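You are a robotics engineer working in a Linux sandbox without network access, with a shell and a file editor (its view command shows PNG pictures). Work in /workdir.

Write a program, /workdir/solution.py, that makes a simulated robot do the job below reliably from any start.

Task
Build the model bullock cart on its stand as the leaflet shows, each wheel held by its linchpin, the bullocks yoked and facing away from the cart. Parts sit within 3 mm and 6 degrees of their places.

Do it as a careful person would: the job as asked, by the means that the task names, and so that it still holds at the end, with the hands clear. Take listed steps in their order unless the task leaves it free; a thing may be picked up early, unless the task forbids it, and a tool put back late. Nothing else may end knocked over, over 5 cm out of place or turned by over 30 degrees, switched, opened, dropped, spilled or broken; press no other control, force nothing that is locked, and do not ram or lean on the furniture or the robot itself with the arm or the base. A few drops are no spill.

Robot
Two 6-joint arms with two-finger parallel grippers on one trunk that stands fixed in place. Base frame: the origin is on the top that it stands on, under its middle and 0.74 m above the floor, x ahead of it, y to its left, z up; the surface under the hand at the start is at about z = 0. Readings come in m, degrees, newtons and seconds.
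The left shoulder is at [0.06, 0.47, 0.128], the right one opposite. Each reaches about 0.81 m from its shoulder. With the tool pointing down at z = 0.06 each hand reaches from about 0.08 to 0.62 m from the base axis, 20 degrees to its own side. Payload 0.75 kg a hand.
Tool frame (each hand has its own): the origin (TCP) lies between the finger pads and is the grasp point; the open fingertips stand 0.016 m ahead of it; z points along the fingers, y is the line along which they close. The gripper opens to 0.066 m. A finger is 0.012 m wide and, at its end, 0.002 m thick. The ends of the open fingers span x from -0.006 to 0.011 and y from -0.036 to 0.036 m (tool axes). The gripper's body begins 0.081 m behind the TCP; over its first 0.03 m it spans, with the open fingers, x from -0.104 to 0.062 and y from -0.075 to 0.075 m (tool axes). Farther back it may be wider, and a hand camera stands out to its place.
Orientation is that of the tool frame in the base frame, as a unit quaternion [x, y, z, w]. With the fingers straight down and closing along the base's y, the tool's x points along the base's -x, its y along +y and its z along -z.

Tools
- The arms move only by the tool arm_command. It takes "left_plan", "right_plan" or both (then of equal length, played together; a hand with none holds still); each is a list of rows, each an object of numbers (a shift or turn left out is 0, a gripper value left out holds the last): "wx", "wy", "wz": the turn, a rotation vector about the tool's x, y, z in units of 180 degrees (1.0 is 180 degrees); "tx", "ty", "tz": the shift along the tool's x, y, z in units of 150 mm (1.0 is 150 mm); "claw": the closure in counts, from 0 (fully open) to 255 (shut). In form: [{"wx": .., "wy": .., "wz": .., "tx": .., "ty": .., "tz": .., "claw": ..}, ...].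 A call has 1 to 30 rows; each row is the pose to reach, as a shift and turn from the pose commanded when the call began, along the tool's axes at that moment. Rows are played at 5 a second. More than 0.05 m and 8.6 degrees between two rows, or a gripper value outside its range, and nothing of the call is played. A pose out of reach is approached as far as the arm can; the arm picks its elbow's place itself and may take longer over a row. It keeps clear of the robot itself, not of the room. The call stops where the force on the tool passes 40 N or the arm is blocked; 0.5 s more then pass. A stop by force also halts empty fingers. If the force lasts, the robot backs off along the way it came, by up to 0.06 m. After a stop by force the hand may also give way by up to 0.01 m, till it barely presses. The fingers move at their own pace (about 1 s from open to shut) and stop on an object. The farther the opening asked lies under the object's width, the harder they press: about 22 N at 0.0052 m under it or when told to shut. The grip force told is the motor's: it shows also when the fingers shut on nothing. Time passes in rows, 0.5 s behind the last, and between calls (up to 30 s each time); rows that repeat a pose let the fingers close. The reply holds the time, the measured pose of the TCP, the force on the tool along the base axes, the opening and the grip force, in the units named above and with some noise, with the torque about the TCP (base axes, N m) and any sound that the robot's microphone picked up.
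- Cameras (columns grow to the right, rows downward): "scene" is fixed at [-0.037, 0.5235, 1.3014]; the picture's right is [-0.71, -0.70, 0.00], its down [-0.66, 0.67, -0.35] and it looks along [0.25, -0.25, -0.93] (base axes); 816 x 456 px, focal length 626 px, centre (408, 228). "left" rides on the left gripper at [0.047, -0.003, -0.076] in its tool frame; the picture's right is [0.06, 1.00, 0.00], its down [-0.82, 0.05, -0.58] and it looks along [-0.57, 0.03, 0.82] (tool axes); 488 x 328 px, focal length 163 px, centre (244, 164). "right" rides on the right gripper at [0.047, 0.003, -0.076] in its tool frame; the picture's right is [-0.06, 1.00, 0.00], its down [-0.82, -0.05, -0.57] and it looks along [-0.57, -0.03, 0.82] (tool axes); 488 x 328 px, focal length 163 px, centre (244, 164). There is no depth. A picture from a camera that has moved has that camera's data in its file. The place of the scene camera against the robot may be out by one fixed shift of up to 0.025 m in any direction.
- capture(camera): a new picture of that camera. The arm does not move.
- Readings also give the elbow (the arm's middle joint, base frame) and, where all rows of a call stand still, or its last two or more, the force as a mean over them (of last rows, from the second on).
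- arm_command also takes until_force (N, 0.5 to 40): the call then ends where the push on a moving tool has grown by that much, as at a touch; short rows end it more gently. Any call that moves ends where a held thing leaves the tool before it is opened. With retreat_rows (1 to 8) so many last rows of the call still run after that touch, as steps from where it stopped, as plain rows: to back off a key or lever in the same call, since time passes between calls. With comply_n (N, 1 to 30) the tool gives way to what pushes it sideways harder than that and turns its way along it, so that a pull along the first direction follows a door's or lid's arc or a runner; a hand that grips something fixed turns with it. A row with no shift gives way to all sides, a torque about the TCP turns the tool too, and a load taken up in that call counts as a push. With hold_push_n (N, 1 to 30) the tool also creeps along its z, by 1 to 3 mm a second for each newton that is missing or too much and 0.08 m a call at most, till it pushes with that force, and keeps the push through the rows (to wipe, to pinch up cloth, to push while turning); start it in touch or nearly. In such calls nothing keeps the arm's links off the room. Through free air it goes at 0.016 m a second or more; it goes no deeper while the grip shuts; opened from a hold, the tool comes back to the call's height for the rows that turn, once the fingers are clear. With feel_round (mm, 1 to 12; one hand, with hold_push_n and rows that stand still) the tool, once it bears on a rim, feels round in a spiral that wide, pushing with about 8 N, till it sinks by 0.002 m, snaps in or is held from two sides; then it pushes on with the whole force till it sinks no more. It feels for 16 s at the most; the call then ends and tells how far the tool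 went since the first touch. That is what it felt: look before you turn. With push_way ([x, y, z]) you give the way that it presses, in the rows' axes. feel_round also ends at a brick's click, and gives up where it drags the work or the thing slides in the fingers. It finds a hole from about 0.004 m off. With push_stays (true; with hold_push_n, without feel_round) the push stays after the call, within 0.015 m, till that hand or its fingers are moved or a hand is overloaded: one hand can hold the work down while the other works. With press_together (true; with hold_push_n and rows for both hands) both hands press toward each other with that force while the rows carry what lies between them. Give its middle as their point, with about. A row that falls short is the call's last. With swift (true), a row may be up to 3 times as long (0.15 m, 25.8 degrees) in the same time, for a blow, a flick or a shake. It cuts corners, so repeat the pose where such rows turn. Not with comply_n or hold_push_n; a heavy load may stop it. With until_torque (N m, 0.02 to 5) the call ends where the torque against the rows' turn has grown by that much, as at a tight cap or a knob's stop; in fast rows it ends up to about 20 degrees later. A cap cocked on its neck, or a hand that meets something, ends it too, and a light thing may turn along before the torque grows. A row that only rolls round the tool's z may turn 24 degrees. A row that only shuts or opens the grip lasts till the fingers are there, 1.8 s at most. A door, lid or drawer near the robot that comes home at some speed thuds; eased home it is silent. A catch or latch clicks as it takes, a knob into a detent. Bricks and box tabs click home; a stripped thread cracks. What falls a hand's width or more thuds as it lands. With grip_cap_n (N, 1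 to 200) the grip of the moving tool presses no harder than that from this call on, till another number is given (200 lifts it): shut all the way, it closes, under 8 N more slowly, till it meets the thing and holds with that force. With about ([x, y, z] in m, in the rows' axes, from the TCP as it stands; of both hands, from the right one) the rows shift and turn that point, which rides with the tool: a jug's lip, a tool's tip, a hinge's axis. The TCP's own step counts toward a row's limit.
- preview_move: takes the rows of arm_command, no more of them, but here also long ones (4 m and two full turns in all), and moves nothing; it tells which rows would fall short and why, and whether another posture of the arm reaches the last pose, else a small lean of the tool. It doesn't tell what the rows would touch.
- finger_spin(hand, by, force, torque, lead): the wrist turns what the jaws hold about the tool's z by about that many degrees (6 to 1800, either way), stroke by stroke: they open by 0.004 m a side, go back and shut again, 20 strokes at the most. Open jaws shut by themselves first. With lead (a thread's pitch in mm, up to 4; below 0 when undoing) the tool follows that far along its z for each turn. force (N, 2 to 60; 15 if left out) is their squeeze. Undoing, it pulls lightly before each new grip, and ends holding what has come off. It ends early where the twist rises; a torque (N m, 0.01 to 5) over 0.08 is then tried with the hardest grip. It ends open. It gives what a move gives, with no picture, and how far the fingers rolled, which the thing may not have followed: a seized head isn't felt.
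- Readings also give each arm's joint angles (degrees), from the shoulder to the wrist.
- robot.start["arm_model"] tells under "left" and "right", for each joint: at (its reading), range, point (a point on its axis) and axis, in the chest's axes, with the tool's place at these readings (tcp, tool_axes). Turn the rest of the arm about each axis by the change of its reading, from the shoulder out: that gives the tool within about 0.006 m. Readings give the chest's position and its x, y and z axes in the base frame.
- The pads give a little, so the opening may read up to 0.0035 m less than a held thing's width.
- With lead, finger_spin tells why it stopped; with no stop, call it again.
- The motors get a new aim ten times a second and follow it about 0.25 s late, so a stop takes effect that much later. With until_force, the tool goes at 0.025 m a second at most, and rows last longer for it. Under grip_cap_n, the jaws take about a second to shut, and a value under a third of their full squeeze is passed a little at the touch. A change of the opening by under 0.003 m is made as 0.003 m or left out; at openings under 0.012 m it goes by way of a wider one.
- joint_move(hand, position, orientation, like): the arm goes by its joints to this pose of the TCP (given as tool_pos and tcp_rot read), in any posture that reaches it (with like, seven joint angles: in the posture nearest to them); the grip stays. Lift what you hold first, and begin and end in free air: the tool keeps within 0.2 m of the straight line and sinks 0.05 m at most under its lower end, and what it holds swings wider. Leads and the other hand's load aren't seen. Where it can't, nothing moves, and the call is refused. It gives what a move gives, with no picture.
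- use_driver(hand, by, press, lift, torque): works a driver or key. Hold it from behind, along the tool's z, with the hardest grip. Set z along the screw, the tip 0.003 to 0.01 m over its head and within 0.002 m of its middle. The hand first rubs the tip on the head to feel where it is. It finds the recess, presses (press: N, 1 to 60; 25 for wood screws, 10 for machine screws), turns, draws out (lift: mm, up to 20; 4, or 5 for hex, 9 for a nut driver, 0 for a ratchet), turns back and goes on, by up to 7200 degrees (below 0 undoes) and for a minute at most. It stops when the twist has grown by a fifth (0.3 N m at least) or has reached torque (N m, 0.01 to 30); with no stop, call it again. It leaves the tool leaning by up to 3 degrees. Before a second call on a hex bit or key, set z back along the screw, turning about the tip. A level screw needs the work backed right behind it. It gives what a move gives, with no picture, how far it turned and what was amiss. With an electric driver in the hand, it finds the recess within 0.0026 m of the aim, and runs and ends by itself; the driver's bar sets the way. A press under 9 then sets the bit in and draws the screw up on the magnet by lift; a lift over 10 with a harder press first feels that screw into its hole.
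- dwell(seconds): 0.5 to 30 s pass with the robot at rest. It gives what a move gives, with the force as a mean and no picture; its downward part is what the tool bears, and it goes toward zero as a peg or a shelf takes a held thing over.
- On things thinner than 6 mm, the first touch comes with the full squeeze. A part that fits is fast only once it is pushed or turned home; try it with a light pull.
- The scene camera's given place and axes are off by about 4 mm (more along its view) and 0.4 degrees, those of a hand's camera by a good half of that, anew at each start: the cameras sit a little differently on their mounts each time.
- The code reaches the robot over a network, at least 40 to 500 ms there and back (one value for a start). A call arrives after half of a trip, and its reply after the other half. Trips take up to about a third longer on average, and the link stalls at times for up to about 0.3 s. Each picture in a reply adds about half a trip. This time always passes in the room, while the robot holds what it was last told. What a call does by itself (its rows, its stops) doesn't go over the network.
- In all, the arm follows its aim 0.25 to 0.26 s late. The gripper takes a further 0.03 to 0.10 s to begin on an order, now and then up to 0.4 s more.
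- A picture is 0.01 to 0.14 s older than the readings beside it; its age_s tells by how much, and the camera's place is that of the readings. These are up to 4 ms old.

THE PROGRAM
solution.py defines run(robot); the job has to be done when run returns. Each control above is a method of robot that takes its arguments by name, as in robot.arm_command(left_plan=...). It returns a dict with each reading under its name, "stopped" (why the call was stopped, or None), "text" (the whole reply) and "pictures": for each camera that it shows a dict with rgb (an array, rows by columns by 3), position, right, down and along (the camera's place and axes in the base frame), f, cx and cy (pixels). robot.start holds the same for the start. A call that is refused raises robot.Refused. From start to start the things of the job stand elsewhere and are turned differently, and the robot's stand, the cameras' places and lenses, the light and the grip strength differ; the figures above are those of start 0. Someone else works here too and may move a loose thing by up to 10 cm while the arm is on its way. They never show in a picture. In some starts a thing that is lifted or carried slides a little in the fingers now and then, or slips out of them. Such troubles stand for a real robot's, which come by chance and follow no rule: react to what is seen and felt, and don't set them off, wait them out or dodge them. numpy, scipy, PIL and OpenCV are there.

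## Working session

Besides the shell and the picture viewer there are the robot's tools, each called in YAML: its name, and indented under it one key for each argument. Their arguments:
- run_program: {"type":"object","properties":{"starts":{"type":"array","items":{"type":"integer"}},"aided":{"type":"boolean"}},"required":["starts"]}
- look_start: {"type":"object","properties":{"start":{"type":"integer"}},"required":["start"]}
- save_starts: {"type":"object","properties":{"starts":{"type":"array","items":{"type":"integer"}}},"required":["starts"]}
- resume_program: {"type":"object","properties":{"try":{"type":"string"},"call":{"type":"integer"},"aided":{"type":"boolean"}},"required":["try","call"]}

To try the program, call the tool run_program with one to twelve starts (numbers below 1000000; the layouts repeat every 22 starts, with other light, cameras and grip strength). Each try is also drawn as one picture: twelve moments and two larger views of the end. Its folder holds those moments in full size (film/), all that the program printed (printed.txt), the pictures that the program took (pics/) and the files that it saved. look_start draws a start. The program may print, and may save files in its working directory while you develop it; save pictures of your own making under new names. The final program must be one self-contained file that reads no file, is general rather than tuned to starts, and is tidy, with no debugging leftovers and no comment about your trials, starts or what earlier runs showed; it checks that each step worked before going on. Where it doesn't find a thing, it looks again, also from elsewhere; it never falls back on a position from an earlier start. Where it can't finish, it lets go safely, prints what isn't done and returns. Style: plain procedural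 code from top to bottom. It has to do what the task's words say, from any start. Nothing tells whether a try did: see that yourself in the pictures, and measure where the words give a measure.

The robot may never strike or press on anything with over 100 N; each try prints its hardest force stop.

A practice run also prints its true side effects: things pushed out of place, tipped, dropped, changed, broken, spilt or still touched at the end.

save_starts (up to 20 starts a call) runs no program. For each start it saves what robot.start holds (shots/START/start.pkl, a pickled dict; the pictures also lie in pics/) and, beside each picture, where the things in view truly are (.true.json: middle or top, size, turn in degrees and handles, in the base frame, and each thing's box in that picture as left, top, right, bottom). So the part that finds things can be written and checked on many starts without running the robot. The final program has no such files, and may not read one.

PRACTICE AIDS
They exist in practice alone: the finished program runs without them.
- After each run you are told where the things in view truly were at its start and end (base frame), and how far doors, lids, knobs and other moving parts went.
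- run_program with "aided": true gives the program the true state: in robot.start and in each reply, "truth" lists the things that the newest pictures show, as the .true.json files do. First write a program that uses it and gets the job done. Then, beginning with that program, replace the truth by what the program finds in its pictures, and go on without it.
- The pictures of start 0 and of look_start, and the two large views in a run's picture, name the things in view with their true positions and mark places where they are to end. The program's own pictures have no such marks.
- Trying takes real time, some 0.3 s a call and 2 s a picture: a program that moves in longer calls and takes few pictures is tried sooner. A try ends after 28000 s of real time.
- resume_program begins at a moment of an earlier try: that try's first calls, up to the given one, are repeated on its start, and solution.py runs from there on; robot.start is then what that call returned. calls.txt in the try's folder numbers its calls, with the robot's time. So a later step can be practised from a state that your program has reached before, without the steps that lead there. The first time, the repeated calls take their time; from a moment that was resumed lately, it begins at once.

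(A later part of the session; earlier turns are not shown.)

```bash
cd /workdir; cat src/p8_actions.py
```

```text
# ---------------------------------------------------------------- taking, passing and seating a part

FINGERTIPS = np.array([TIP]) * MM


def watch(arm, size, watcher=None):
    """Measures how the part lies in the hand, with the hand's own camera and perhaps the other's."""
    part = arm.held
    if arm.gap < 0.8 * MM:
        lose(arm)
        raise Loss("the %s has slipped out of the fingers" % part.name)
    disturb(part, size)
    before = part.pose  # dev
    seen = watcher and look(watcher, part)
    seen = look(arm, part, 0 if seen else 0.65) or seen
    slid = to_twist(frame(-TIP * MM) @ part.pose @ inv(before) @ frame(TIP * MM)) * U6  # dev
    if norm(slid[:3]) > 2 or norm(slid[3:]) > 5: note("SLID", part.name, slid, -place_of(arm)[2, :3])  # dev
    return seen


def confirm(body):
    """Makes sure of where a thing is, and looks for it if it is not where it was."""
    if body.known and (inspect(body) or inspect(body)):
        return
    say("looking for", body.name)
    if body in world.parts and np.hypot(*misfit(body)[:2]) < body.depth + 2 * STAND_OFF:
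        put_in_seat(body)
        if inspect(body) and inspect(body):
            return attach(body, None)
    find(body, [])
    inspect(body)


def close_on(arm, part, grip, way):
    """Brings the open hand in along a way to a grip on the part, and shuts it."""
    def tool(out):
        return frame(way * out) @ place_of(part) @ grip.tool

    set_gap(arm, opening(grip))
    travel(arm, tool(1.3))
    if look(arm, part) is False:
        raise Setback("the %s is not where it was" % part.name)
    try:
        settle(arm, line_between(arm, tool(1.3), tool(0.8)), FINGERTIPS, 0.6, 1.5 * MM, 3)
        if look(arm, part) is False:
            raise Setback("the %s is not where it was" % part.name)
        for _ in range(3):
            line = line_between(arm, tool(0.9), tool(0))
            if off_line(arm, line, FINGERTIPS, 0.8) < 1.1 * MM:
                break
            settle(arm, line, FINGERTIPS, 0.8, 0.7 * MM, 5)
            look(arm, part)
        note("at grip", to_twist(inv(tool(0)) @ place_of(arm)) * U6)
        set_gap(arm, 0)
        note("gap", arm.gap / MM, grip.width / MM)
        spare = 0.3 * MM if part.parent in world.arms else 3 * MM
        if not -min(5 * MM, 1.2 * MM + 0.14 * grip.width) < arm.gap - grip.width < spare:
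            set_gap(arm, opening(grip))
            raise Setback("the fingers missed the " + part.name)
    except Setback:
        shift(arm, way)
        disturb(part, 1)
        raise
    attach(part, arm)
    arm.held = part


def let_go(arm, way):
    """Opens the fingers a little and draws them off along a way; upward, at first by the shoulder alone."""
    set_gap(arm, arm.gap + LET_GO + 1 * MM)
    arm.held = None
    if unit(way)[2] > 0.99:
        follow(arm, arm.joints - np.outer((0, 5, 10, 14), dip(arm, place_of(arm))))
    return shift(arm, way)


def set_down(arm):
    """Lays what a hand holds on a free place, to be found again later."""
    park(arm.other)
    for tool in resting_places(arm, arm.held):
        if travel_to_any(arm, [frame(25 * MM * Z) @ tool]):
            follow(arm, line_between(arm, place_of(arm), tool))
            lose(arm)
            let_go(arm, 30 * MM * Z)
            return
    raise Setback("no place to lay down the " + arm.held.name)


def pick(part):
    way = Z * 28 * MM
    arm, grip = plan_pick(part, way)
    park(arm.other)
    close_on(arm, part, grip, way)
    if is_threaded(part):
        part.goal = nearest_seat(part)
        push_home(arm, part, line_between(arm, place_of(arm), tool_for(part, -1 * MM), 2.5 * MM), None)
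        release(arm, part, None)
    else:
        shift(arm, way)
        watch(arm, 1.2)
        note("lifted", to_twist(inv(grip.tool) @ inv(part.pose)) * U6, arm.gap / MM)


def hand_over(giver, part, grip):
    taker, places = giver.other, meeting_places(giver, part, grip)
    if not len(places):
        raise Setback("no place to pass the " + part.name)
    park(taker)
    travel(giver, places[0] @ inv(part.pose))
    watch(giver, 0.5)
    inspect(part)
    back = -(places[0] @ grip.tool)[:3, 2] * 25 * MM
    close_on(taker, part, grip, back)
    if not let_go(giver, -place_of(giver)[:3, 2] * 35 * MM):
        set_gap(giver, 0)
        attach(part, giver)
        giver.held = part
        let_go(taker, back)
        raise Setback("the hands caught on each other")
    watch(taker, 1.2, giver)
    note("passed", to_twist(inv(grip.tool) @ inv(part.pose)) * U6, taker.gap / MM)


def tool_for(part, out):
    """The pose of the hand that holds a part when that is so far out of its seat."""
    return place_of(part.base) @ frame(part.way * out) @ part.goal @ inv(part.pose)


def show(arm, part):
    """Holds a part out in the open, where the other hand's camera measures how it lies in the fingers."""
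    seated = tool_for(part, 0)
    about = frame(-apply(seated @ part.pose, part.form.middle))
    tools = frame((0.3, 0.17 * SHOULDER[arm.side][1], 0.18)) @ np.array(ROUND) @ about @ seated
    costs = strain(arm, tools) + 0.4 * abs(joints_at(arm.side, tools) - joints_at(arm.side, seated)).max(1)
    park(arm.other)
    travel_to_any(arm, tools[cheapest(costs, 4)])
    watch(arm, 0.5)
    seen = 0
    for attempt in range(5):
        if inspect(part):
            seen += 1
        elif not seen:
            watch(arm, attempt)
        note("shown", seen, vagueness(part, arm, part.feet) / MM)
        if seen and vagueness(part, arm, part.feet) < part.tolerance * (0.7 + 0.3 * seen):
            break
    park(arm.other)
    if not seen:
        raise Setback("the %s cannot be made out in the hand" % part.name)


def way_in(arm, part, spare):
    """Lines of readings: one that ends just before the seat, and one on from there a little way into it."""
    if part.way[2] == 0:
        before = tool_for(part, part.depth + (3 + spare) * MM)
        return (line_between(arm, tool_for(part, part.depth + STAND_OFF), before, 3 * MM),
                line_between(arm, before, tool_for(part, part.depth - 13 * MM), 2.5 * MM))
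    # Going down by the shoulder alone leaves the other joints where they have settled.
    tool = tool_for(part, part.depth - 0.7 * MM)
    rim, down = readings_for(arm, tool), dip(arm, tool)
    heights = np.r_[part.kind.hover, np.arange(part.kind.hover - 5, -1, -3.3) + 5][:-1]
    return rim - np.outer(np.r_[heights, 5] + spare, down), rim + np.outer((-4, -2, 0, 1.5, 3), down)


def aim(arm, part, watcher):
    """Brings a part to rest just before its seat. Gives the line on which it is to go in."""
    for attempt in range(10):
        watch(arm, 0.05, watcher)
        before, inside = way_in(arm, part, 0 if attempt else 4)
        feet, doubt = apply(part.pose, part.feet), vagueness(part, arm, part.feet)
        note("aim", off_line(arm, before, feet, 0.1) / MM, "doubt", doubt / MM, vagueness(part, part.base, part.feet) / MM, np.array(misfit(part)) * U6[1:4])
        if max(world.stand.misses, part.base.misses) > 1:
            raise Setback("the %s is not where it was" % part.base.name)
        if part.misses > 2 + part.tries or doubt > (0.8 + 0.2 * part.tries) * MM + 1.5 * part.tolerance:
            raise Setback("the %s has shifted in the fingers" % part.name)
        tolerance = part.tolerance * min(1 + 0.2 * attempt, 2)
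        if attempt == 9 or attempt and off_line(arm, before, feet, 0.1) < 1.15 * tolerance:
            return inside
        settle(arm, before, feet, 0.1, tolerance * (1 if attempt else 3))


def jog(part):
    """Allows for a touch having moved the stand and the part's base."""
    disturb(world.stand, 0.4)
    if part.base is world.bed:
        disturb(world.bed, 0.4)


def push_home(arm, part, line, watcher):
    """Moves a part along a line, and on into its seat for as long as it follows. Gives how far out it stays."""
    before = min(misfit(part)[0], part.depth)
    for overshoot in (0, 1, 2, 2):
        follow(arm, line)
        jog(part)
        watch(arm, 0.4, watcher)
        out = misfit(part)[0]
        note("entered", np.array(misfit(part)) * U6[1:4], "hand", to_twist(inv(tool_for(part, 0)) @ place_of(arm)) * U6)
        if out < 1.5 * MM or out > before - 1.3 * MM and (part.way[2] or out > part.depth / 2):
            break
        before, end = out, 0.5 * MM if part.way[2] else -overshoot * MM
        line = line_between(arm, place_of(arm), tool_for(part, end), 2.5 * MM)
    return out


def put_in_seat(part):
    put(part, part.seat if part.form is PIN else nearest_seat(part), spread(0.25, 0.6), part.base)
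    disturb(part, 1 if part.form is PIN else 0.4)


def check(part, seen=None):
    """Looks at a part until it is clear whether it sits in its place. No single view decides against it."""
    ayes = noes = 0
    for _ in range(7):
        if seen and is_seated(part):
            ayes += 1
            if ayes > noes and vagueness(part, part.base, [part.form.middle]) < (0.45 + 0.15 * ayes) * MM:
                break
        elif seen is not None:
            noes += 1
            if noes > ayes + 1:
                break
            put_in_seat(part)
        seen = inspect(part)
        note("inspected", seen, np.array(misfit(part)) * U6[1:4], vagueness(part, part.base, [part.form.middle]) / MM)
    part.done = ayes > noes and is_seated(part)
    part.askew = part.done and part.form is PIN and not straighten(part)


def rest_on_base(part):
    """Lets a part ride with its base, allowing for it to sink the rest of the way."""
    sink = np.r_[part.way * misfit(part)[0], 0, 0, 0]
    attach(part, part.base)
    if part.form is PIN:
        put_in_seat(part)
    disturb(part, 0.6)
    loosen(part, own_doubt(part, np.outer(sink, sink), place_of(part.base)))


def release(arm, part, watcher):
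    for _ in range(5):
        note("off centre", off_centre(part) / MM)
        if abs(off_centre(part)) < 0.8 * MM:
            break
        shift(arm, -0.9 * off_centre(part) * place_of(world.stand)[:3, 1])
        jog(part)
        watch(arm, 0.2, watcher)
    rest_on_base(part)
    let_go(arm, Z * 20 * MM)
    jog(part)
    seen = any([look(camera, part) for camera in (arm, watcher) if camera]) or None
    note("released", seen, np.array(misfit(part)) * U6[1:4], vagueness(part, part.base, [part.form.middle]) / MM)
    check(part, seen)
    if not part.done:
        attach(part, None)
        raise Setback("the %s is not in its place" % part.name)


def seat(arm, part, goal):
    part.goal = goal
    show(arm, part)
    travel(arm, tool_for(part, part.depth + STAND_OFF))
    watch(arm, 0.1)
    arm.bound_for = [tool_for(part, part.depth * k) for k in (0, 0.5, 1)]
    views = good_views(arm.other, part, (0.12, 0.2), arm.bound_for[-1] @ inv(place_of(arm)))
    watcher = arm.other if travel_to_any(arm.other, views) else None
    arm.bound_for = []
    checkpoint("standoff")
    for attempt in range(3):
        # After a miss the aim is scattered a little, in case it has a steady error.
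        scatter = 0.15 * MM * min(attempt + part.tries, 4)
        part.goal = frame(np.cross(part.way, world.chance.normal(size=3)) * scatter) @ goal
        out = push_home(arm, part, aim(arm, part, watcher), watcher)
        if out < 0.53 * part.depth:
            return release(arm, part, watcher)
        say("miss", part.name, out / MM)
        shift(arm, place_of(part.base)[:3, :3] @ part.way * (part.depth + 10 * MM - out))
        jog(part)
        disturb(part, 0.2)
    raise Setback("the %s does not go in" % part.name)
```

```bash
cd /workdir; cat src/p8x_pins.py src/p8y_stuck.py src/p9_job.py
```

```text
# ---------------------------------------------------------------- setting a linchpin upright
# A linchpin has play in its hole and topples across the axle. Once its head has been eased
# a little past the middle, friction holds it there.

HEAD = 28 * MM * Z
MOST_LEAN, PAST_MIDDLE = 1.45 * MM, 1.1 * MM
ROUND_HEAD, CLEAR_OF_HEAD = 12.6 * MM, 26 * MM


def lean_of(arm, pin):
    """How far the head of a seated linchpin stands off its hole, toward the front of the cart."""
    for _ in range(3):
        put_in_seat(pin)
        if look(arm, pin, 0):
            note("lean", (apply(pin.pose, HEAD) - apply(pin.seat, HEAD)) / MM, vagueness(pin, world.stand, [HEAD]) / MM, true_tilt(pin))
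            return apply(pin.pose, HEAD)[0] - pin.seat[0, 3]
    raise Setback("the %s cannot be made out in its hole" % pin.name)


def plan_nudge(pin):
    """An arm and a pose in the cart's frame with the fingers before and behind the head, the camera outward."""
    tools = np.array([grip.tool for grip in grips(apply(pin.seat, HEAD) / MM, X, -Z, 0, range(-50, 51, 10), 0)])
    inward, scene = tools[:, 1, 0] * pin.seat[1, 3] < 0, obstacles(pin)
    costs = [reach_costs(arm, scene, place_of(world.stand) @ tools, CLEAR_OF_HEAD, 25 * MM * Z) for arm in world.arms]
    costs = vary(np.array(costs) + 1.5 * inward, pin)
    a, t = np.unravel_index(costs.argmin(), costs.shape)
    note("nudge", a, costs[a][t], tools[t][:3, 2], inward[t])
    if np.isinf(costs.min()):
        raise Setback("no way to reach the " + pin.name)
    return world.arms[a], tools[t]


def nudge(arm, pin, tool, side):
    """Shuts the fingers slowly, and not quite, round a place just past the middle from the side the head leans to."""
    for _ in range(6):
        beside = place_of(world.stand) @ frame(-side * PAST_MIDDLE * X) @ tool
        settle(arm, line_between(arm, frame(15 * MM * Z) @ beside, beside), FINGERTIPS, 1, 0.5 * MM, 1)
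        placed_picture(arm, pin)
        off = apply(relative(world.stand, arm)[0], FINGERTIPS)[0] - apply(pin.seat, HEAD)
        if abs(off[0] + side * PAST_MIDDLE) < 0.45 * MM and norm(off) < 3 * MM:
            set_gap(arm, ROUND_HEAD, 10, grip_cap_n=2)
            note("caged", off / MM, arm.gap / MM)
            set_gap(arm, CLEAR_OF_HEAD, grip_cap_n=200)
            return


def straighten(pin):
    """Tells whether a seated linchpin stands upright, after nudging it if need be."""
    for _ in range(3):
        with suppress(Setback):
            arm, tool = plan_nudge(pin)
            above = frame(22 * MM * Z) @ place_of(world.stand) @ tool
            park(arm.other)
            set_gap(arm, CLEAR_OF_HEAD)
            travel(arm, above)
            try:
                for _ in range(6):
                    lean = lean_of(arm, pin)
                    if abs(lean) < MOST_LEAN:
                        return True
                    nudge(arm, pin, tool, np.sign(lean))
            finally:
                follow(arm, line_between(arm, place_of(arm), above))
        say("pin leans")
        pin.tries += 1
    return False


# ---------------------------------------------------------------- freeing a linchpin that is stuck in its board
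# A pin that is driven into the wood beside the holes cannot be pulled: the board comes with it. It does give way
# along the board, so it is tipped first. Then it either works its way up while the board is held down, and can be
# plucked, or it topples further, and can be pressed flat.

BOARD_TOP, COLLAR = 14 * MM, 12.7 * MM * Z
PIN_HOLES = np.array([(-80, 20), (-80, 80), (80, -20), (80, -80)]) * MM
WHEEL_SLOT = np.array([58, 1]) * MM


def tilt_of(pin):
    return np.arccos(np.clip(place_of(pin)[2, 2], -1, 1))


def height_of(pin, board):
    return relative(board, pin)[0][2, 3]


def board_holding(part):
    """The board in whose wood a part is stuck, if it is."""
    for board in world.landmarks[1:]:
        tip = relative(board, part)[0][:3, 3]
        buried = (abs(tip) < (0.145, 0.13, BOARD_TOP - 2 * MM)).all() and tilt_of(part) < 75 * DEG
        in_hole = tilt_of(part) < 12 * DEG and norm(PIN_HOLES - tip[:2], axis=1).min() < 8 * MM
        in_slot = (abs(abs(tip[:2]) - WHEEL_SLOT) < (40 * MM, 7 * MM)).all()
        if part.form is PIN and buried and not in_hole and not in_slot:
            return board
    return None


def foot_of(pin, board):
    """A frame on the board under a pin's collar, with x along the board as the pin leans or else ahead."""
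    top, pose = place_of(board) @ frame(BOARD_TOP * Z), place_of(pin)
    along = top[:3, 0] * np.sign(top[:3, 0] @ (pose[:3, 2] + 0.25 * X))
    return frame(np.r_[apply(pose, COLLAR)[:2], top[2, 3]], np.c_[along, np.cross(Z, along), Z])


def fingers_at(point, closing):
    """The two poses of a hand that points down with its fingertips at a point (mm)."""
    return [grip.tool for grip in grips(point, closing, -Z, 0, [0], 0)]


def back_off(arm, gap):
    """Opens the fingers and draws them back, also if a knock should stop them."""
    for _ in range(3):
        if play(arm, [command_for(arm, readings_for(arm, place_of(arm) @ frame(-30 * MM * Z)))] * 3, gap):
            return


def hover_at(pin, board, tools, gap):
    """Brings a hand, along its fingers, to the best of some poses in the frame of a pin's foot."""
    def tool(out):
        return foot_of(pin, board) @ tools[choice] @ frame(-out * MM * Z)

    scene, way = obstacles(pin), -(foot_of(pin, board) @ tools[0])[:3, 2] * 25 * MM
    costs = np.array([reach_costs(arm, scene, foot_of(pin, board) @ tools, gap, way) for arm in world.arms])
    if np.isinf(costs.min()):
        raise Setback("no room to work the %s loose" % pin.name)
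    side, choice = np.unravel_index(costs.argmin(), costs.shape)
    arm = world.arms[side]
    park(arm.other)
    set_gap(arm, max(gap, 12 * MM))
    travel(arm, tool(36))
    settle(arm, line_between(arm, tool(36), tool(26)), FINGERTIPS, 0.6, 1.5 * MM, 3)
    if look(arm, pin) is False:
        raise Setback("the %s is not where it was" % pin.name)
    set_gap(arm, gap)
    settle(arm, line_between(arm, tool(20), tool(0)), FINGERTIPS, 0.8, 0.7 * MM, 4)
    note("# hover", choice, costs[side], to_twist(inv(tool(0)) @ place_of(arm)) * U6)
    return arm


def bear_down(arm, way, force):
    """Moves the hand on along a way in short steps, until it pushes down with some force."""
    step = readings_for(arm, frame(unit(way) * MM) @ place_of(arm)) - arm.joints
    for _ in range(round(norm(way) / MM)):
        if arm.push > force or not play(arm, [arm.command + step] * 2):
            break
    probe("down")  # dev


def roll_over(pin, board):
    """Takes the head loosely between the fingers, rolls it along the board and lets go, all in one short stroke."""
    wide, snug = 21 * MM, 12.3 * MM
    astride = frame(np.array([6.5, 0, 2.5]) * MM) @ turn(Y, 18 * DEG) @ frame(-wide / 2 * X)
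    arm = hover_at(pin, board, [astride @ tool for tool in fingers_at((0, 0, 0), X)], wide)
    pivot = foot_of(pin, board) @ frame(2.75 * MM * X)
    tools = [pivot @ turn(Y, angle * DEG) @ inv(pivot) @ place_of(arm) for angle in (0, 0, 7, 14, 21, 27, 27, 27)]
    tools += [frame(3 * MM * Z) @ tools[-1] @ frame(-back * MM * Z) for back in (0, 8, 20, 30)]
    line = np.array([readings_for(arm, tool) for tool in tools])
    path = command_for(arm, line, np.outer([1] * 8 + [0] * 4, np.sign(line[7] - line[0])))
    reply = world.robot.arm_command(**plan_for(arm, path, [snug] * 8 + [wide] * 4))
    take_readings(reply)
    renew_command(arm)
    if reply["stopped"]:
        back_off(arm, wide)
    world.robot.dwell(seconds=5)


def creep(arm, height):
    """Raises the hand very slowly. Gives the upward force on it at the end."""
    follow(arm, line_between(arm, place_of(arm), frame(height * Z) @ place_of(arm), 0.12 * MM))
    probe("creep")  # dev
    return arm.push


def pluck(arm, pin, board, unladen):
    """Pinches a pin that has nearly come out and pulls on it. The weight tells whether the board stays behind."""
    set_gap(arm, arm.gap, 2)
    set_gap(arm, 0)
    probe("shut", unladen)  # dev
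    start = place_of(arm)
    if np.mean([creep(arm, 3 * MM) for _ in range(3)][1:]) > unladen - 2.2:
        shift(arm, 25 * MM * Z)
        lay_in_slot(arm, pin, board)
    else:
        follow(arm, line_between(arm, place_of(arm), start, 0.3 * MM))
        set_gap(arm, 15 * MM)


def lay_in_slot(arm, pin, board):
    """Lets a pin down from the fingertips into an empty wheel slot, where it cannot roll away."""
    def tool(height):
        tools = place_of(board) @ frame(slot) @ fingers_at((0, 0, height), Y)
        return tools[strain(arm, tools).argmin()]

    slot = np.r_[WHEEL_SLOT * np.sign(relative(board, pin)[0][1, 3]), BOARD_TOP]
    pin.pose, pin.known = place_of(board) @ frame(slot), False
    disturb(board, 3)
    try:
        for height in (90, 30):
            travel(arm, tool(height))
            look(arm, board)
        settle(arm, line_between(arm, tool(25), tool(13)), FINGERTIPS, 0.3, 0.8 * MM, 4)
        probe("over")  # dev
        follow(arm, line_between(arm, tool(13), tool(3), 3 * MM))
        probe("lowered")  # dev
    finally:
        set_gap(arm, 15 * MM)


def draw_out(pin, board):
    """Holds the board down to either side of a leaning pin for as long as that works its way up, then takes it."""
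    arm = hover_at(pin, board, fingers_at((9, 0, 3), Y), 26 * MM)
    unladen = np.mean([creep(arm, 3 * MM) for _ in range(3)][1:])
    shift(arm, -8 * MM * Z)
    bear_down(arm, -14 * MM * Z, 15)
    heights = [height_of(pin, board)]
    while len(heights) < 5 or heights[-1] > heights[-4] + 0.7 * MM:
        world.robot.dwell(seconds=5)
        disturb(pin, 1.5)
        seen = look(arm, pin)
        probe("hold", bool(seen), relative(board, pin)[0][:3, 3] / MM, tilt_of(pin) / DEG)  # dev
        heights.append(height_of(pin, board) * bool(seen))
    checkpoint("risen")
    if heights[-1] > 8 * MM and tilt_of(pin) < 40 * DEG:
        pluck(arm, pin, board, unladen)
    shift(arm, 35 * MM * Z)


def press_flat(pin, board):
    """Presses on the head of a pin that has toppled, with the groove between the fingertips."""
    arm = hover_at(pin, board, fingers_at((15, 1.2 * (-1) ** pin.efforts, 22), Y), 3 * MM)
    bear_down(arm, foot_of(pin, board)[:3, :3] @ (-5 * MM, 0, -14 * MM), 25)
    set_gap(arm, 20 * MM)
    shift(arm, 35 * MM * Z)


def work_loose(pin, board):
    """Takes the next step in freeing a pin, and finds it again."""
    pin.efforts += 1
    if pin.efforts > 25:
        raise Defeat("the %s is stuck fast in its board" % pin.name)
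    note("# stuck", relative(board, pin)[0][:3, 3] / MM, tilt_of(pin) / DEG)
    axes = frame(axes=foot_of(pin, board)[:3, :3])
    tipped = [axes @ turn(Y, tilt * DEG) for tilt in (15, 27, 39, 49, 57)]
    tipped = [frame((BOARD_TOP + 5.8 * MM - SUPPORT) * Z) @ pose @ frame(-PIN.middle) for pose in tipped]
    for part in world.parts:
        if part.form is PIN:
            part.rests = resting_poses(PIN, part.twins, part.kind.rests) + tipped
        if part is not pin and not part.parent and (abs(relative(board, part)[0][:2, 3]) < 0.13).all():
            attach(part, board)
    try:
        (roll_over if tilt_of(pin) < 13 * DEG else draw_out if tilt_of(pin) < 40 * DEG else press_flat)(pin, board)
    finally:
        probe("off")  # dev
        disturb(board, 3)
        pin.known, world.knocks = False, 0
    confirm(pin)
    probe("found", middle_of(pin) / MM, tilt_of(pin) / DEG)  # dev


# ---------------------------------------------------------------- the job


def advance(part):
    """Does the next thing that a part needs."""
    for arm in world.arms:
        if arm.held and arm.held is not part:
            set_down(arm)
    for mark in world.landmarks:
        if mark.misses > 1 and (mark is world.stand or part.parent not in world.arms):
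            confirm(mark)
    if part.base is world.bed and world.bed.misses > 1:
        check(world.bed)
    elif part.parent in world.arms:
        goal, grip = plan_held(part.parent, part)
        if grip:
            hand_over(part.parent, part, grip)
        else:
            seat(part.parent, part, goal)
    else:
        confirm(part)
        if is_seated(part):
            rest_on_base(part)
            check(part)
        if board_holding(part):
            work_loose(part, board_holding(part))
        elif not part.done:
            pick(part)


def build():
    """Works through the parts in their order. At every third setback a part is laid down and the cart looked over."""
    for _ in range(250):
        part = next((part for part in world.parts if not part.done), None)
        if not part:
            return
        try:
            advance(part)
        except (Setback, Loss) as setback:
            say(setback)
            part.tries += 1
            if part.tries > 15:
                raise Defeat(setback) from None
            if part.tries % 3 == 0:
                with suppress(Setback, Loss):
                    if part.parent in world.arms:
                        set_down(part.parent)
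                    if part.tries % 6 == 0 and not any(arm.held for arm in world.arms):
                        survey()
                    review()
        checkpoint(part.name + " done" * part.done)
    raise Defeat("the work makes no headway")


def review():
    """Looks once more at all that has been built."""
    for part in filter(attrgetter("done"), world.parts):
        disturb(part, 0.5)
        with suppress(Setback):
            check(part)
    note("review", [part.name for part in world.parts if not part.done])


def run(robot):
    set_up(robot)
    list_things()
    try:
        survey()
        checkpoint("survey")
        for _ in range(3):
            build()
            review()
            if all(part.done for part in world.parts):
                break
    except Trouble as trouble:
        print("Stopped:", trouble)
    for arm in world.arms * 3:
        with suppress(Trouble):
            if arm.held:
                set_down(arm)
            park(arm)
    left = [part.name for part in world.parts if part.askew or not part.done]
    print("Not in place: " + ", ".join(left) if left else "The cart is built.")
```

```bash
cd /workdir; cat src/p5_motion.py
```

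```text
# ---------------------------------------------------------------- room and reach

# The robot's trunk stops each waist at the side where it stands.
LIMITS = {"left": np.array([[-75, -95, -58, -165, 14, -170], [150, 64, 84, 165, 121, 170]]) * DEG,
          "right": np.array([[-150, -95, -58, -165, 14, -170], [75, 64, 84, 165, 121, 170]]) * DEG}
LEEWAY = 1 * DEG
# The robot keeps the knuckles out of a cone round their arm's base, of about this radius and taper.
# It goes by its readings, whose errors move the knuckles inward by these levers.
KEEP_OUT, TAPER, LEVERS = 152 * MM, 0.18, np.array([0, 0.07, 0.37, 0, 0.16, 0])
ROOMY, CLUTTER = 25 * MM, 60 * MM


def strain(arm, tools, leeway=0.0, gap=20 * MM):
    """A cost for each tool pose that grows near the arm's limits and is infinite beyond them."""
    q = joints_at(arm.side, tools) - arm.offsets
    spare = np.minimum(q - LIMITS[arm.side][0], LIMITS[arm.side][1] - q)
    cost = 0.6 * np.exp(-np.maximum(spare, 0) / (8 * DEG)).sum(-1) + 0.15 * q[..., 3] ** 2
    knuckles = np.outer(SIDES, Y * (gap / 2 + 3 * MM)) - 36 * MM * Z
    knuckles = knuckles @ tools[..., :3, :3].swapaxes(-1, -2) + tools[..., None, :3, 3]
    out = (norm(knuckles[..., :2] - SHOULDER[arm.side][:2], axis=-1) + TAPER * knuckles[..., 2]).min(-1)
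    cost += 2 * np.logaddexp(0, (KEEP_OUT - out - arm.offsets @ LEVERS) / (3 * MM))
    return np.where((spare < -leeway).any(-1), np.inf, cost)


def moved(pose, cover):
    return np.c_[apply(pose, cover[:, :3]), cover[:, 3]]


def link_balls(side, q):
    """Balls along the upper arm and the forearm."""
    points = linkage(side, q)[1]
    middles = np.vstack([np.linspace(points[1], points[2], 9)[3:], np.linspace(points[2], points[4], 9)])
    return np.c_[middles, np.full(len(middles), 38 * MM)]


def load_balls(arm, gap=None):
    """Balls that cover the hand and what it holds, in the tool's frame."""
    hand = hand_balls(arm.gap if gap is None else gap)
    return np.vstack([hand, moved(arm.held.pose, arm.held.cover)]) if arm.held else hand


def obstacles(but=None, arm=None):
    """The things that no hand holds, the arms' bases and an arm with its next poses, as points and as slabs."""
    covers = [moved(place_of(body), body.cover) for body in world.things
              if body.known and body is not but and body.parent not in world.arms and body.form is not BOARD]
    covers += [moved(frame(shoulder * (1, 1, 0)), BASE_BALLS) for shoulder in SHOULDER.values()]
    points = [cover[:, :3] for cover in covers]
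    if arm:
        links = link_balls(arm.side, arm.joints + arm.offsets)
        shell = surface_points(egg((0, 0, 0), (38, 38, 38)), 15) * MM
        points.append((links[:, None, :3] + shell).reshape(-1, 3))
        points += [apply(tool, load_balls(arm)[:, :3]) for tool in [place_of(arm)] + arm.bound_for]
    return Record(tree=cKDTree(np.vstack(points), balanced_tree=False, compact_nodes=False), floor=0,
                  slabs=[(inv(place_of(mark)), mark.form.solids[0]) for mark in world.landmarks if mark.known])


def clearances(scene, poses, cover, floor=0.0, clutter=-1.0):
    """How far, up to ROOMY, some balls are at each pose from the obstacles, a floor and clutter beside the boards."""
    points = cover[:, :3] @ poses[..., :3, :3].swapaxes(-1, -2) + poses[..., None, :3, 3]
    apart = scene.tree.query(points, distance_upper_bound=ROOMY + cover[:, 3].max())[0]
    for inward, slab in scene.slabs:
        apart = np.minimum(apart, (apply(inward, points) @ slab.normals.T - slab.offsets).max(-1))
    beside = (points[..., 1] < world.span[0]) | (points[..., 1] > world.span[1])
    height = points[..., 2] - np.maximum(np.where(beside, clutter, -1), floor + scene.floor)
    return np.minimum(np.minimum(apart, height) - cover[:, 3], ROOMY)


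def room(scene, poses, cover, floor=0.0):
    """The least clearance at each pose for a move that need not go near anything."""
    return clearances(scene, poses, cover, max(floor, world.floor), CLUTTER).min(-1)


# ---------------------------------------------------------------- moving an arm
# A soft joint droops under its load and trails its command by some slack. It stops at the same
# place again only if it arrives the same way, so fine moves end with a run-up of the joints.

RUN_UP = np.array([1.0, 2.0, 1.6, 1.8, 1.8, 1.8]) * DEG
MOST_LAG = 0.9 * DEG
SHOULDER_ONLY = np.eye(6)[1]
FULL_GAP = 66 * MM


class Trouble(Exception):
    """Anything that goes wrong."""


class Setback(Trouble):
    """A step that did not work out and may be tried again."""


class Loss(Trouble):
    """A part has fallen out of the fingers."""


class Defeat(Trouble):
    """Something that keeps the job from being finished."""


def softness(arm, q):
    """Each joint's droop and slack in this posture, from the levers of the hand and the elbow."""
    tool, points, directions = linkage(arm.side, q)
    levers = (np.cross(apply(tool, -0.12 * Z) - points, -Z) * directions).sum(1)
    elbow = np.cross(points[2] - points[1], -Z) @ directions[1]
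    droop = levers * (0, 1.97, 1.46, 5.3, 2.4, 0) + 1.04 * elbow * SHOULDER_ONLY
    slack = abs(levers) * (0, 1.72, 0.2, 1.2, 0.4, 0) + (0.125, 0.01, 0.34, 0.134, 0.19, 0.18)
    return droop * DEG, slack * DEG


def take_readings(reply):
    for arm in world.arms:
        axes = Rotation.from_quat(reply[arm.side + "_tcp_rot"]).as_matrix()
        joints = joints_at(arm.side, frame(reply[arm.side + "_tool_pos"], axes))
        if abs(joints - arm.joints).max() > 0:
            set_joints(arm, joints)
        arm.gap, arm.push = max(reply[arm.side + "_finger_gap"], 0), reply[arm.side + "_force"][2]
        arm.form = hand_shape(arm.gap)


def plan_for(arm, path, gaps):
    """The argument that takes an arm through some commanded joint angles, with no gap, one gap or one for each."""
    back = inv(tool_at(arm.side, arm.command))
    twists = [to_twist(back @ tool_at(arm.side, q)) / np.repeat([0.15, np.pi], 3) for q in path]
    rows = [dict(zip(("tx", "ty", "tz", "wx", "wy", "wz"), twist.tolist())) for twist in twists]
    for row, gap in zip(rows, [] if gaps is None else np.broadcast_to(gaps, len(rows))):
        row["claw"] = int(np.clip(round(255 * (1 - gap / FULL_GAP)), 0, 255))
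    return {arm.side + "_plan": rows}


def play(arm, corners, gap=None, **options):
    """Commands a row, or more for a long step, for each set of joint angles. Tells whether all were played."""
    path = [q for a, b in zip([arm.command, *corners], corners) for q in steps_between(arm, a, b, 0.04, 7.7 * DEG)]
    for first in range(0, len(path), 30):
        piece = path[first:first + 30]
        try:
            reply = world.robot.arm_command(**plan_for(arm, piece, gap), **options)
        except world.robot.Refused:
            return False
        take_readings(reply)
        arm.command = piece[-1]
        if reply["stopped"] or "out of reach" in reply["text"]:
            renew_command(arm)
            heed_stop(arm, reply["stopped"] or "")
            return False
    return True


def lose(arm):
    part, arm.held = arm.held, None
    attach(part, None)
    part.known = False


def heed_stop(arm, reason):
    world.knocks += "passed its limit" in reason
    if world.knocks > 5:
        raise Defeat("the arms keep meeting something unseen")
    if arm.held and "left the tool" in reason:
        lose(arm)
        raise Loss("the part has slipped out of the %s hand" % arm.side)


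def renew_command(arm):
    """Commands the arm anew, in absolute terms, to about where it is."""
    arm.command = command_for(arm, arm.joints)
    tool = tool_at(arm.side, arm.command)
    with suppress(world.robot.Refused):
        take_readings(world.robot.joint_move(hand=arm.side, position=tool[:3, 3].tolist(),
                                             orientation=Rotation.from_matrix(tool[:3, :3]).as_quat().tolist()))


def readings_for(arm, tool):
    """The joint readings at which the tool truly has this pose."""
    return joints_at(arm.side, tool @ inv(arm.pose)) - arm.offsets


def command_for(arm, readings, ways=0):
    """The command at which the joints stop at these readings when they arrive in these directions."""
    droop, slack = softness(arm, np.reshape(readings, (-1, 6))[-1])
    return np.asarray(readings) - droop - arm.lag.mean(0) + ways * (slack + (arm.lag[1] - arm.lag[0]) / 2)


def arrival_ways(arm, line):
    """The direction in which each joint is to arrive at the end of a line of readings."""
    usual = np.r_[-np.sign(SHOULDER[arm.side][1]), np.ones(5)]
    return np.where(np.ptp(line, axis=0) == 0, usual, np.sign(line[-1] - line[-2]))


def allowed(arm, lines):
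    """Asks the robot whether it would let the hand, as wide open as it is now, run up along some lines."""
    path = list(np.linspace(arm.command, lines[0][0], 6)[1:])
    for line in lines:
        path += list(command_for(arm, [line[0] - arrival_ways(arm, line) * RUN_UP, line[-1]]))
    return "robot's body" not in world.robot.preview_move(**plan_for(arm, path, None))["text"]


def set_gap(arm, gap, rows=4, **options):
    """Works the fingers, with the arm no longer pushing in any direction."""
    play(arm, [command_for(arm, arm.joints)] * rows, gap, **options)


def tools_along(arm, path):
    return np.array([tool_at(arm.side, q + arm.offsets) for q in path])


def steps_between(arm, start, end, length, angle):
    """Joint angles from start (left out) to end, in tool steps of about this length and angle at most."""
    tools = tools_along(arm, np.linspace(start, end, 9))
    steps = np.array([to_twist(inv(a) @ b) for a, b in zip(tools, tools[1:])])
    count = 8 * max(norm(steps[:, :3], axis=1).max() / length, norm(steps[:, 3:], axis=1).max() / angle)
    return list(np.linspace(start, end, int(count) + 2)[1:])


def route_is_clear(arm, scene, corners):
    """Whether a path keeps clear; near its ends it may be as tight as they are."""
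    if np.isinf(strain(arm, tools_along(arm, corners[1:]), LEEWAY)).any():
        return False
    path = corners[:1] + [q for a, b in zip(corners, corners[1:]) for q in steps_between(arm, a, b, 0.015, 5 * DEG)]
    tools, cover = tools_along(arm, path), load_balls(arm)
    from_ends = norm(tools[:, None, :3, 3] - tools[[0, -1], :3, 3], axis=2)
    for floors in ((), (world.floor, CLUTTER)):
        clear = clearances(scene, tools, cover, *floors).min(-1)
        if (clear < np.minimum((clear[[0, -1]] - 3 * MM + 0.15 * from_ends).min(1), 18 * MM)).any():
            return False
    return room(scene, frame(), np.vstack([link_balls(arm.side, q + arm.offsets) for q in path[1::3]])) > 0


def travel(arm, tool):
    """Goes to a pose round the obstacles, to within the joints' slack."""
    scene, chance = obstacles(arm=arm.other), world.chance
    here, goal = place_of(arm), readings_for(arm, tool)
    for attempt in range(60):
        corners = [arm.joints]
        for end in (here, tool)[:2 * (attempt > 0)]:
            aside = chance.normal(size=3) * 0.03 * (attempt > 8) - end[:3, 2] * 0.04 * (attempt % 2 == 0)
            corners.append(readings_for(arm, frame(aside + Z * 0.018 * (attempt % 9 + 1)) @ end))
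        if attempt > 20:
            corners.insert(2, readings_for(arm, arm.home) + chance.normal(size=6) * 0.15)
        corners = corners[:1] + [np.clip(corner, *LIMITS[arm.side]) for corner in corners[1:]] + [goal]
        if route_is_clear(arm, scene, corners):
            break
    else:
        raise Setback("no clear way for the %s arm" % arm.side)
    arm.lag, arm.run_ups = arm.lag * np.exp(-abs(goal - arm.joints).max() / (25 * DEG)), 0
    path = [arm.command]
    for corner in corners[1:]:
        path += steps_between(arm, path[-1], command_for(arm, corner), 0.03 if arm.held else 0.04, 7.5 * DEG)
        path.append(path[-1])
    if not play(arm, path[1:]):
        raise Setback("the %s arm was stopped on its way" % arm.side)


def park(arm):
    if norm(place_of(arm)[:3, 3] - arm.home[:3, 3]) > 0.03:
        travel(arm, arm.home)
        renew_command(arm)


def travel_to_any(arm, tools):
    for tool in tools:
        with suppress(Setback):
            travel(arm, tool)
            return True
    return False


def line_between(arm, start, end, step=5 * MM):
    """Joint readings along a straight line of tool poses. Joints that would hardly turn are kept still."""
    twist = to_twist(inv(start) @ end)
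    parts = np.linspace(0, 1, int(max(norm(twist[:3]) / step, norm(twist[3:]) / (3 * DEG))) + 2)
    line = np.array([readings_for(arm, start @ from_twist(twist * part)) for part in parts])
    return np.where(np.ptp(line, axis=0) < 0.12 * DEG, line[-1], line)


def follow(arm, line):
    """Moves along a line of readings, taking up the slack of each joint just before it is to turn."""
    ways = np.sign(np.diff(line, axis=0))
    commands = list(command_for(arm, line, np.vstack([ways, ways[-1]])))
    return play(arm, commands + commands[-1:])


def shift(arm, way):
    """Moves the hand straight by a short way in the base frame."""
    here = place_of(arm)
    return follow(arm, line_between(arm, here, frame(way) @ here))


def dip(arm, tool):
    """The turn of the shoulder alone that lowers the tool by a millimetre."""
    return SHOULDER_ONLY * MM / norm((tool[:3, 3] - SHOULDER[arm.side])[:2])


def off_line(arm, line, points, along, joints=None):
    """How far some points of the hand are from the end of a line, with a weight for the way along it."""
    joints = arm.joints if joints is None else joints
    here, before, end = (apply(tool_at(arm.side, q), points) for q in (joints, line[-2], line[-1]))
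    way = unit(end - before)
    return norm(here - end - (1 - along) * way * ((here - end) * way).sum(1, keepdims=True), axis=1).max()


def settle(arm, line, points, along, tolerance, rounds=8):
    """Runs up along a line of readings, and again, until some points of the hand end within the tolerance."""
    still, slack, ways = np.ptp(line, axis=0) == 0, softness(arm, line[-1])[1], arrival_ways(arm, line)
    for attempt in range(rounds):
        shares = [off_line(arm, line, points, along, line[-1] + error) for error in np.diag(arm.joints - line[-1])]
        again = ~still | (np.array(shares) > 0.4 * tolerance)
        aims = command_for(arm, line, ways)
        aims[2:] -= 0.7 * slack * still
        path = steps_between(arm, arm.command, aims[0] - ways * 2 * slack, 0.015, 6 * DEG)
        path += [aims[0] - ways * RUN_UP * part for part in (1, 1, 0.5)] + list(aims) + [aims[-1]]
        if not play(arm, np.where(again, path, arm.command)):
            raise Setback("the %s arm was stopped near its goal" % arm.side)
        error = np.clip(arm.joints - line[-1], -1.5 * DEG, 1.5 * DEG) * again
        change = error / min(1 + 0.5 * arm.run_ups, 4) * np.where([ways > 0, ways < 0], 1, 0.7)
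        arm.lag, arm.run_ups = np.clip(arm.lag + change, -MOST_LAG, MOST_LAG), arm.run_ups + 1
        note("settle", attempt, off_line(arm, line, points, along) / MM, (arm.joints - line[-1]) / DEG, ways * again)
        if off_line(arm, line, points, along) < tolerance * (1 + 0.08 * attempt):
            break
        if attempt > 1 and off_line(arm, line, points, along) > 3.5 * MM:
            raise Setback("something is in the way of the %s hand" % arm.side)
```

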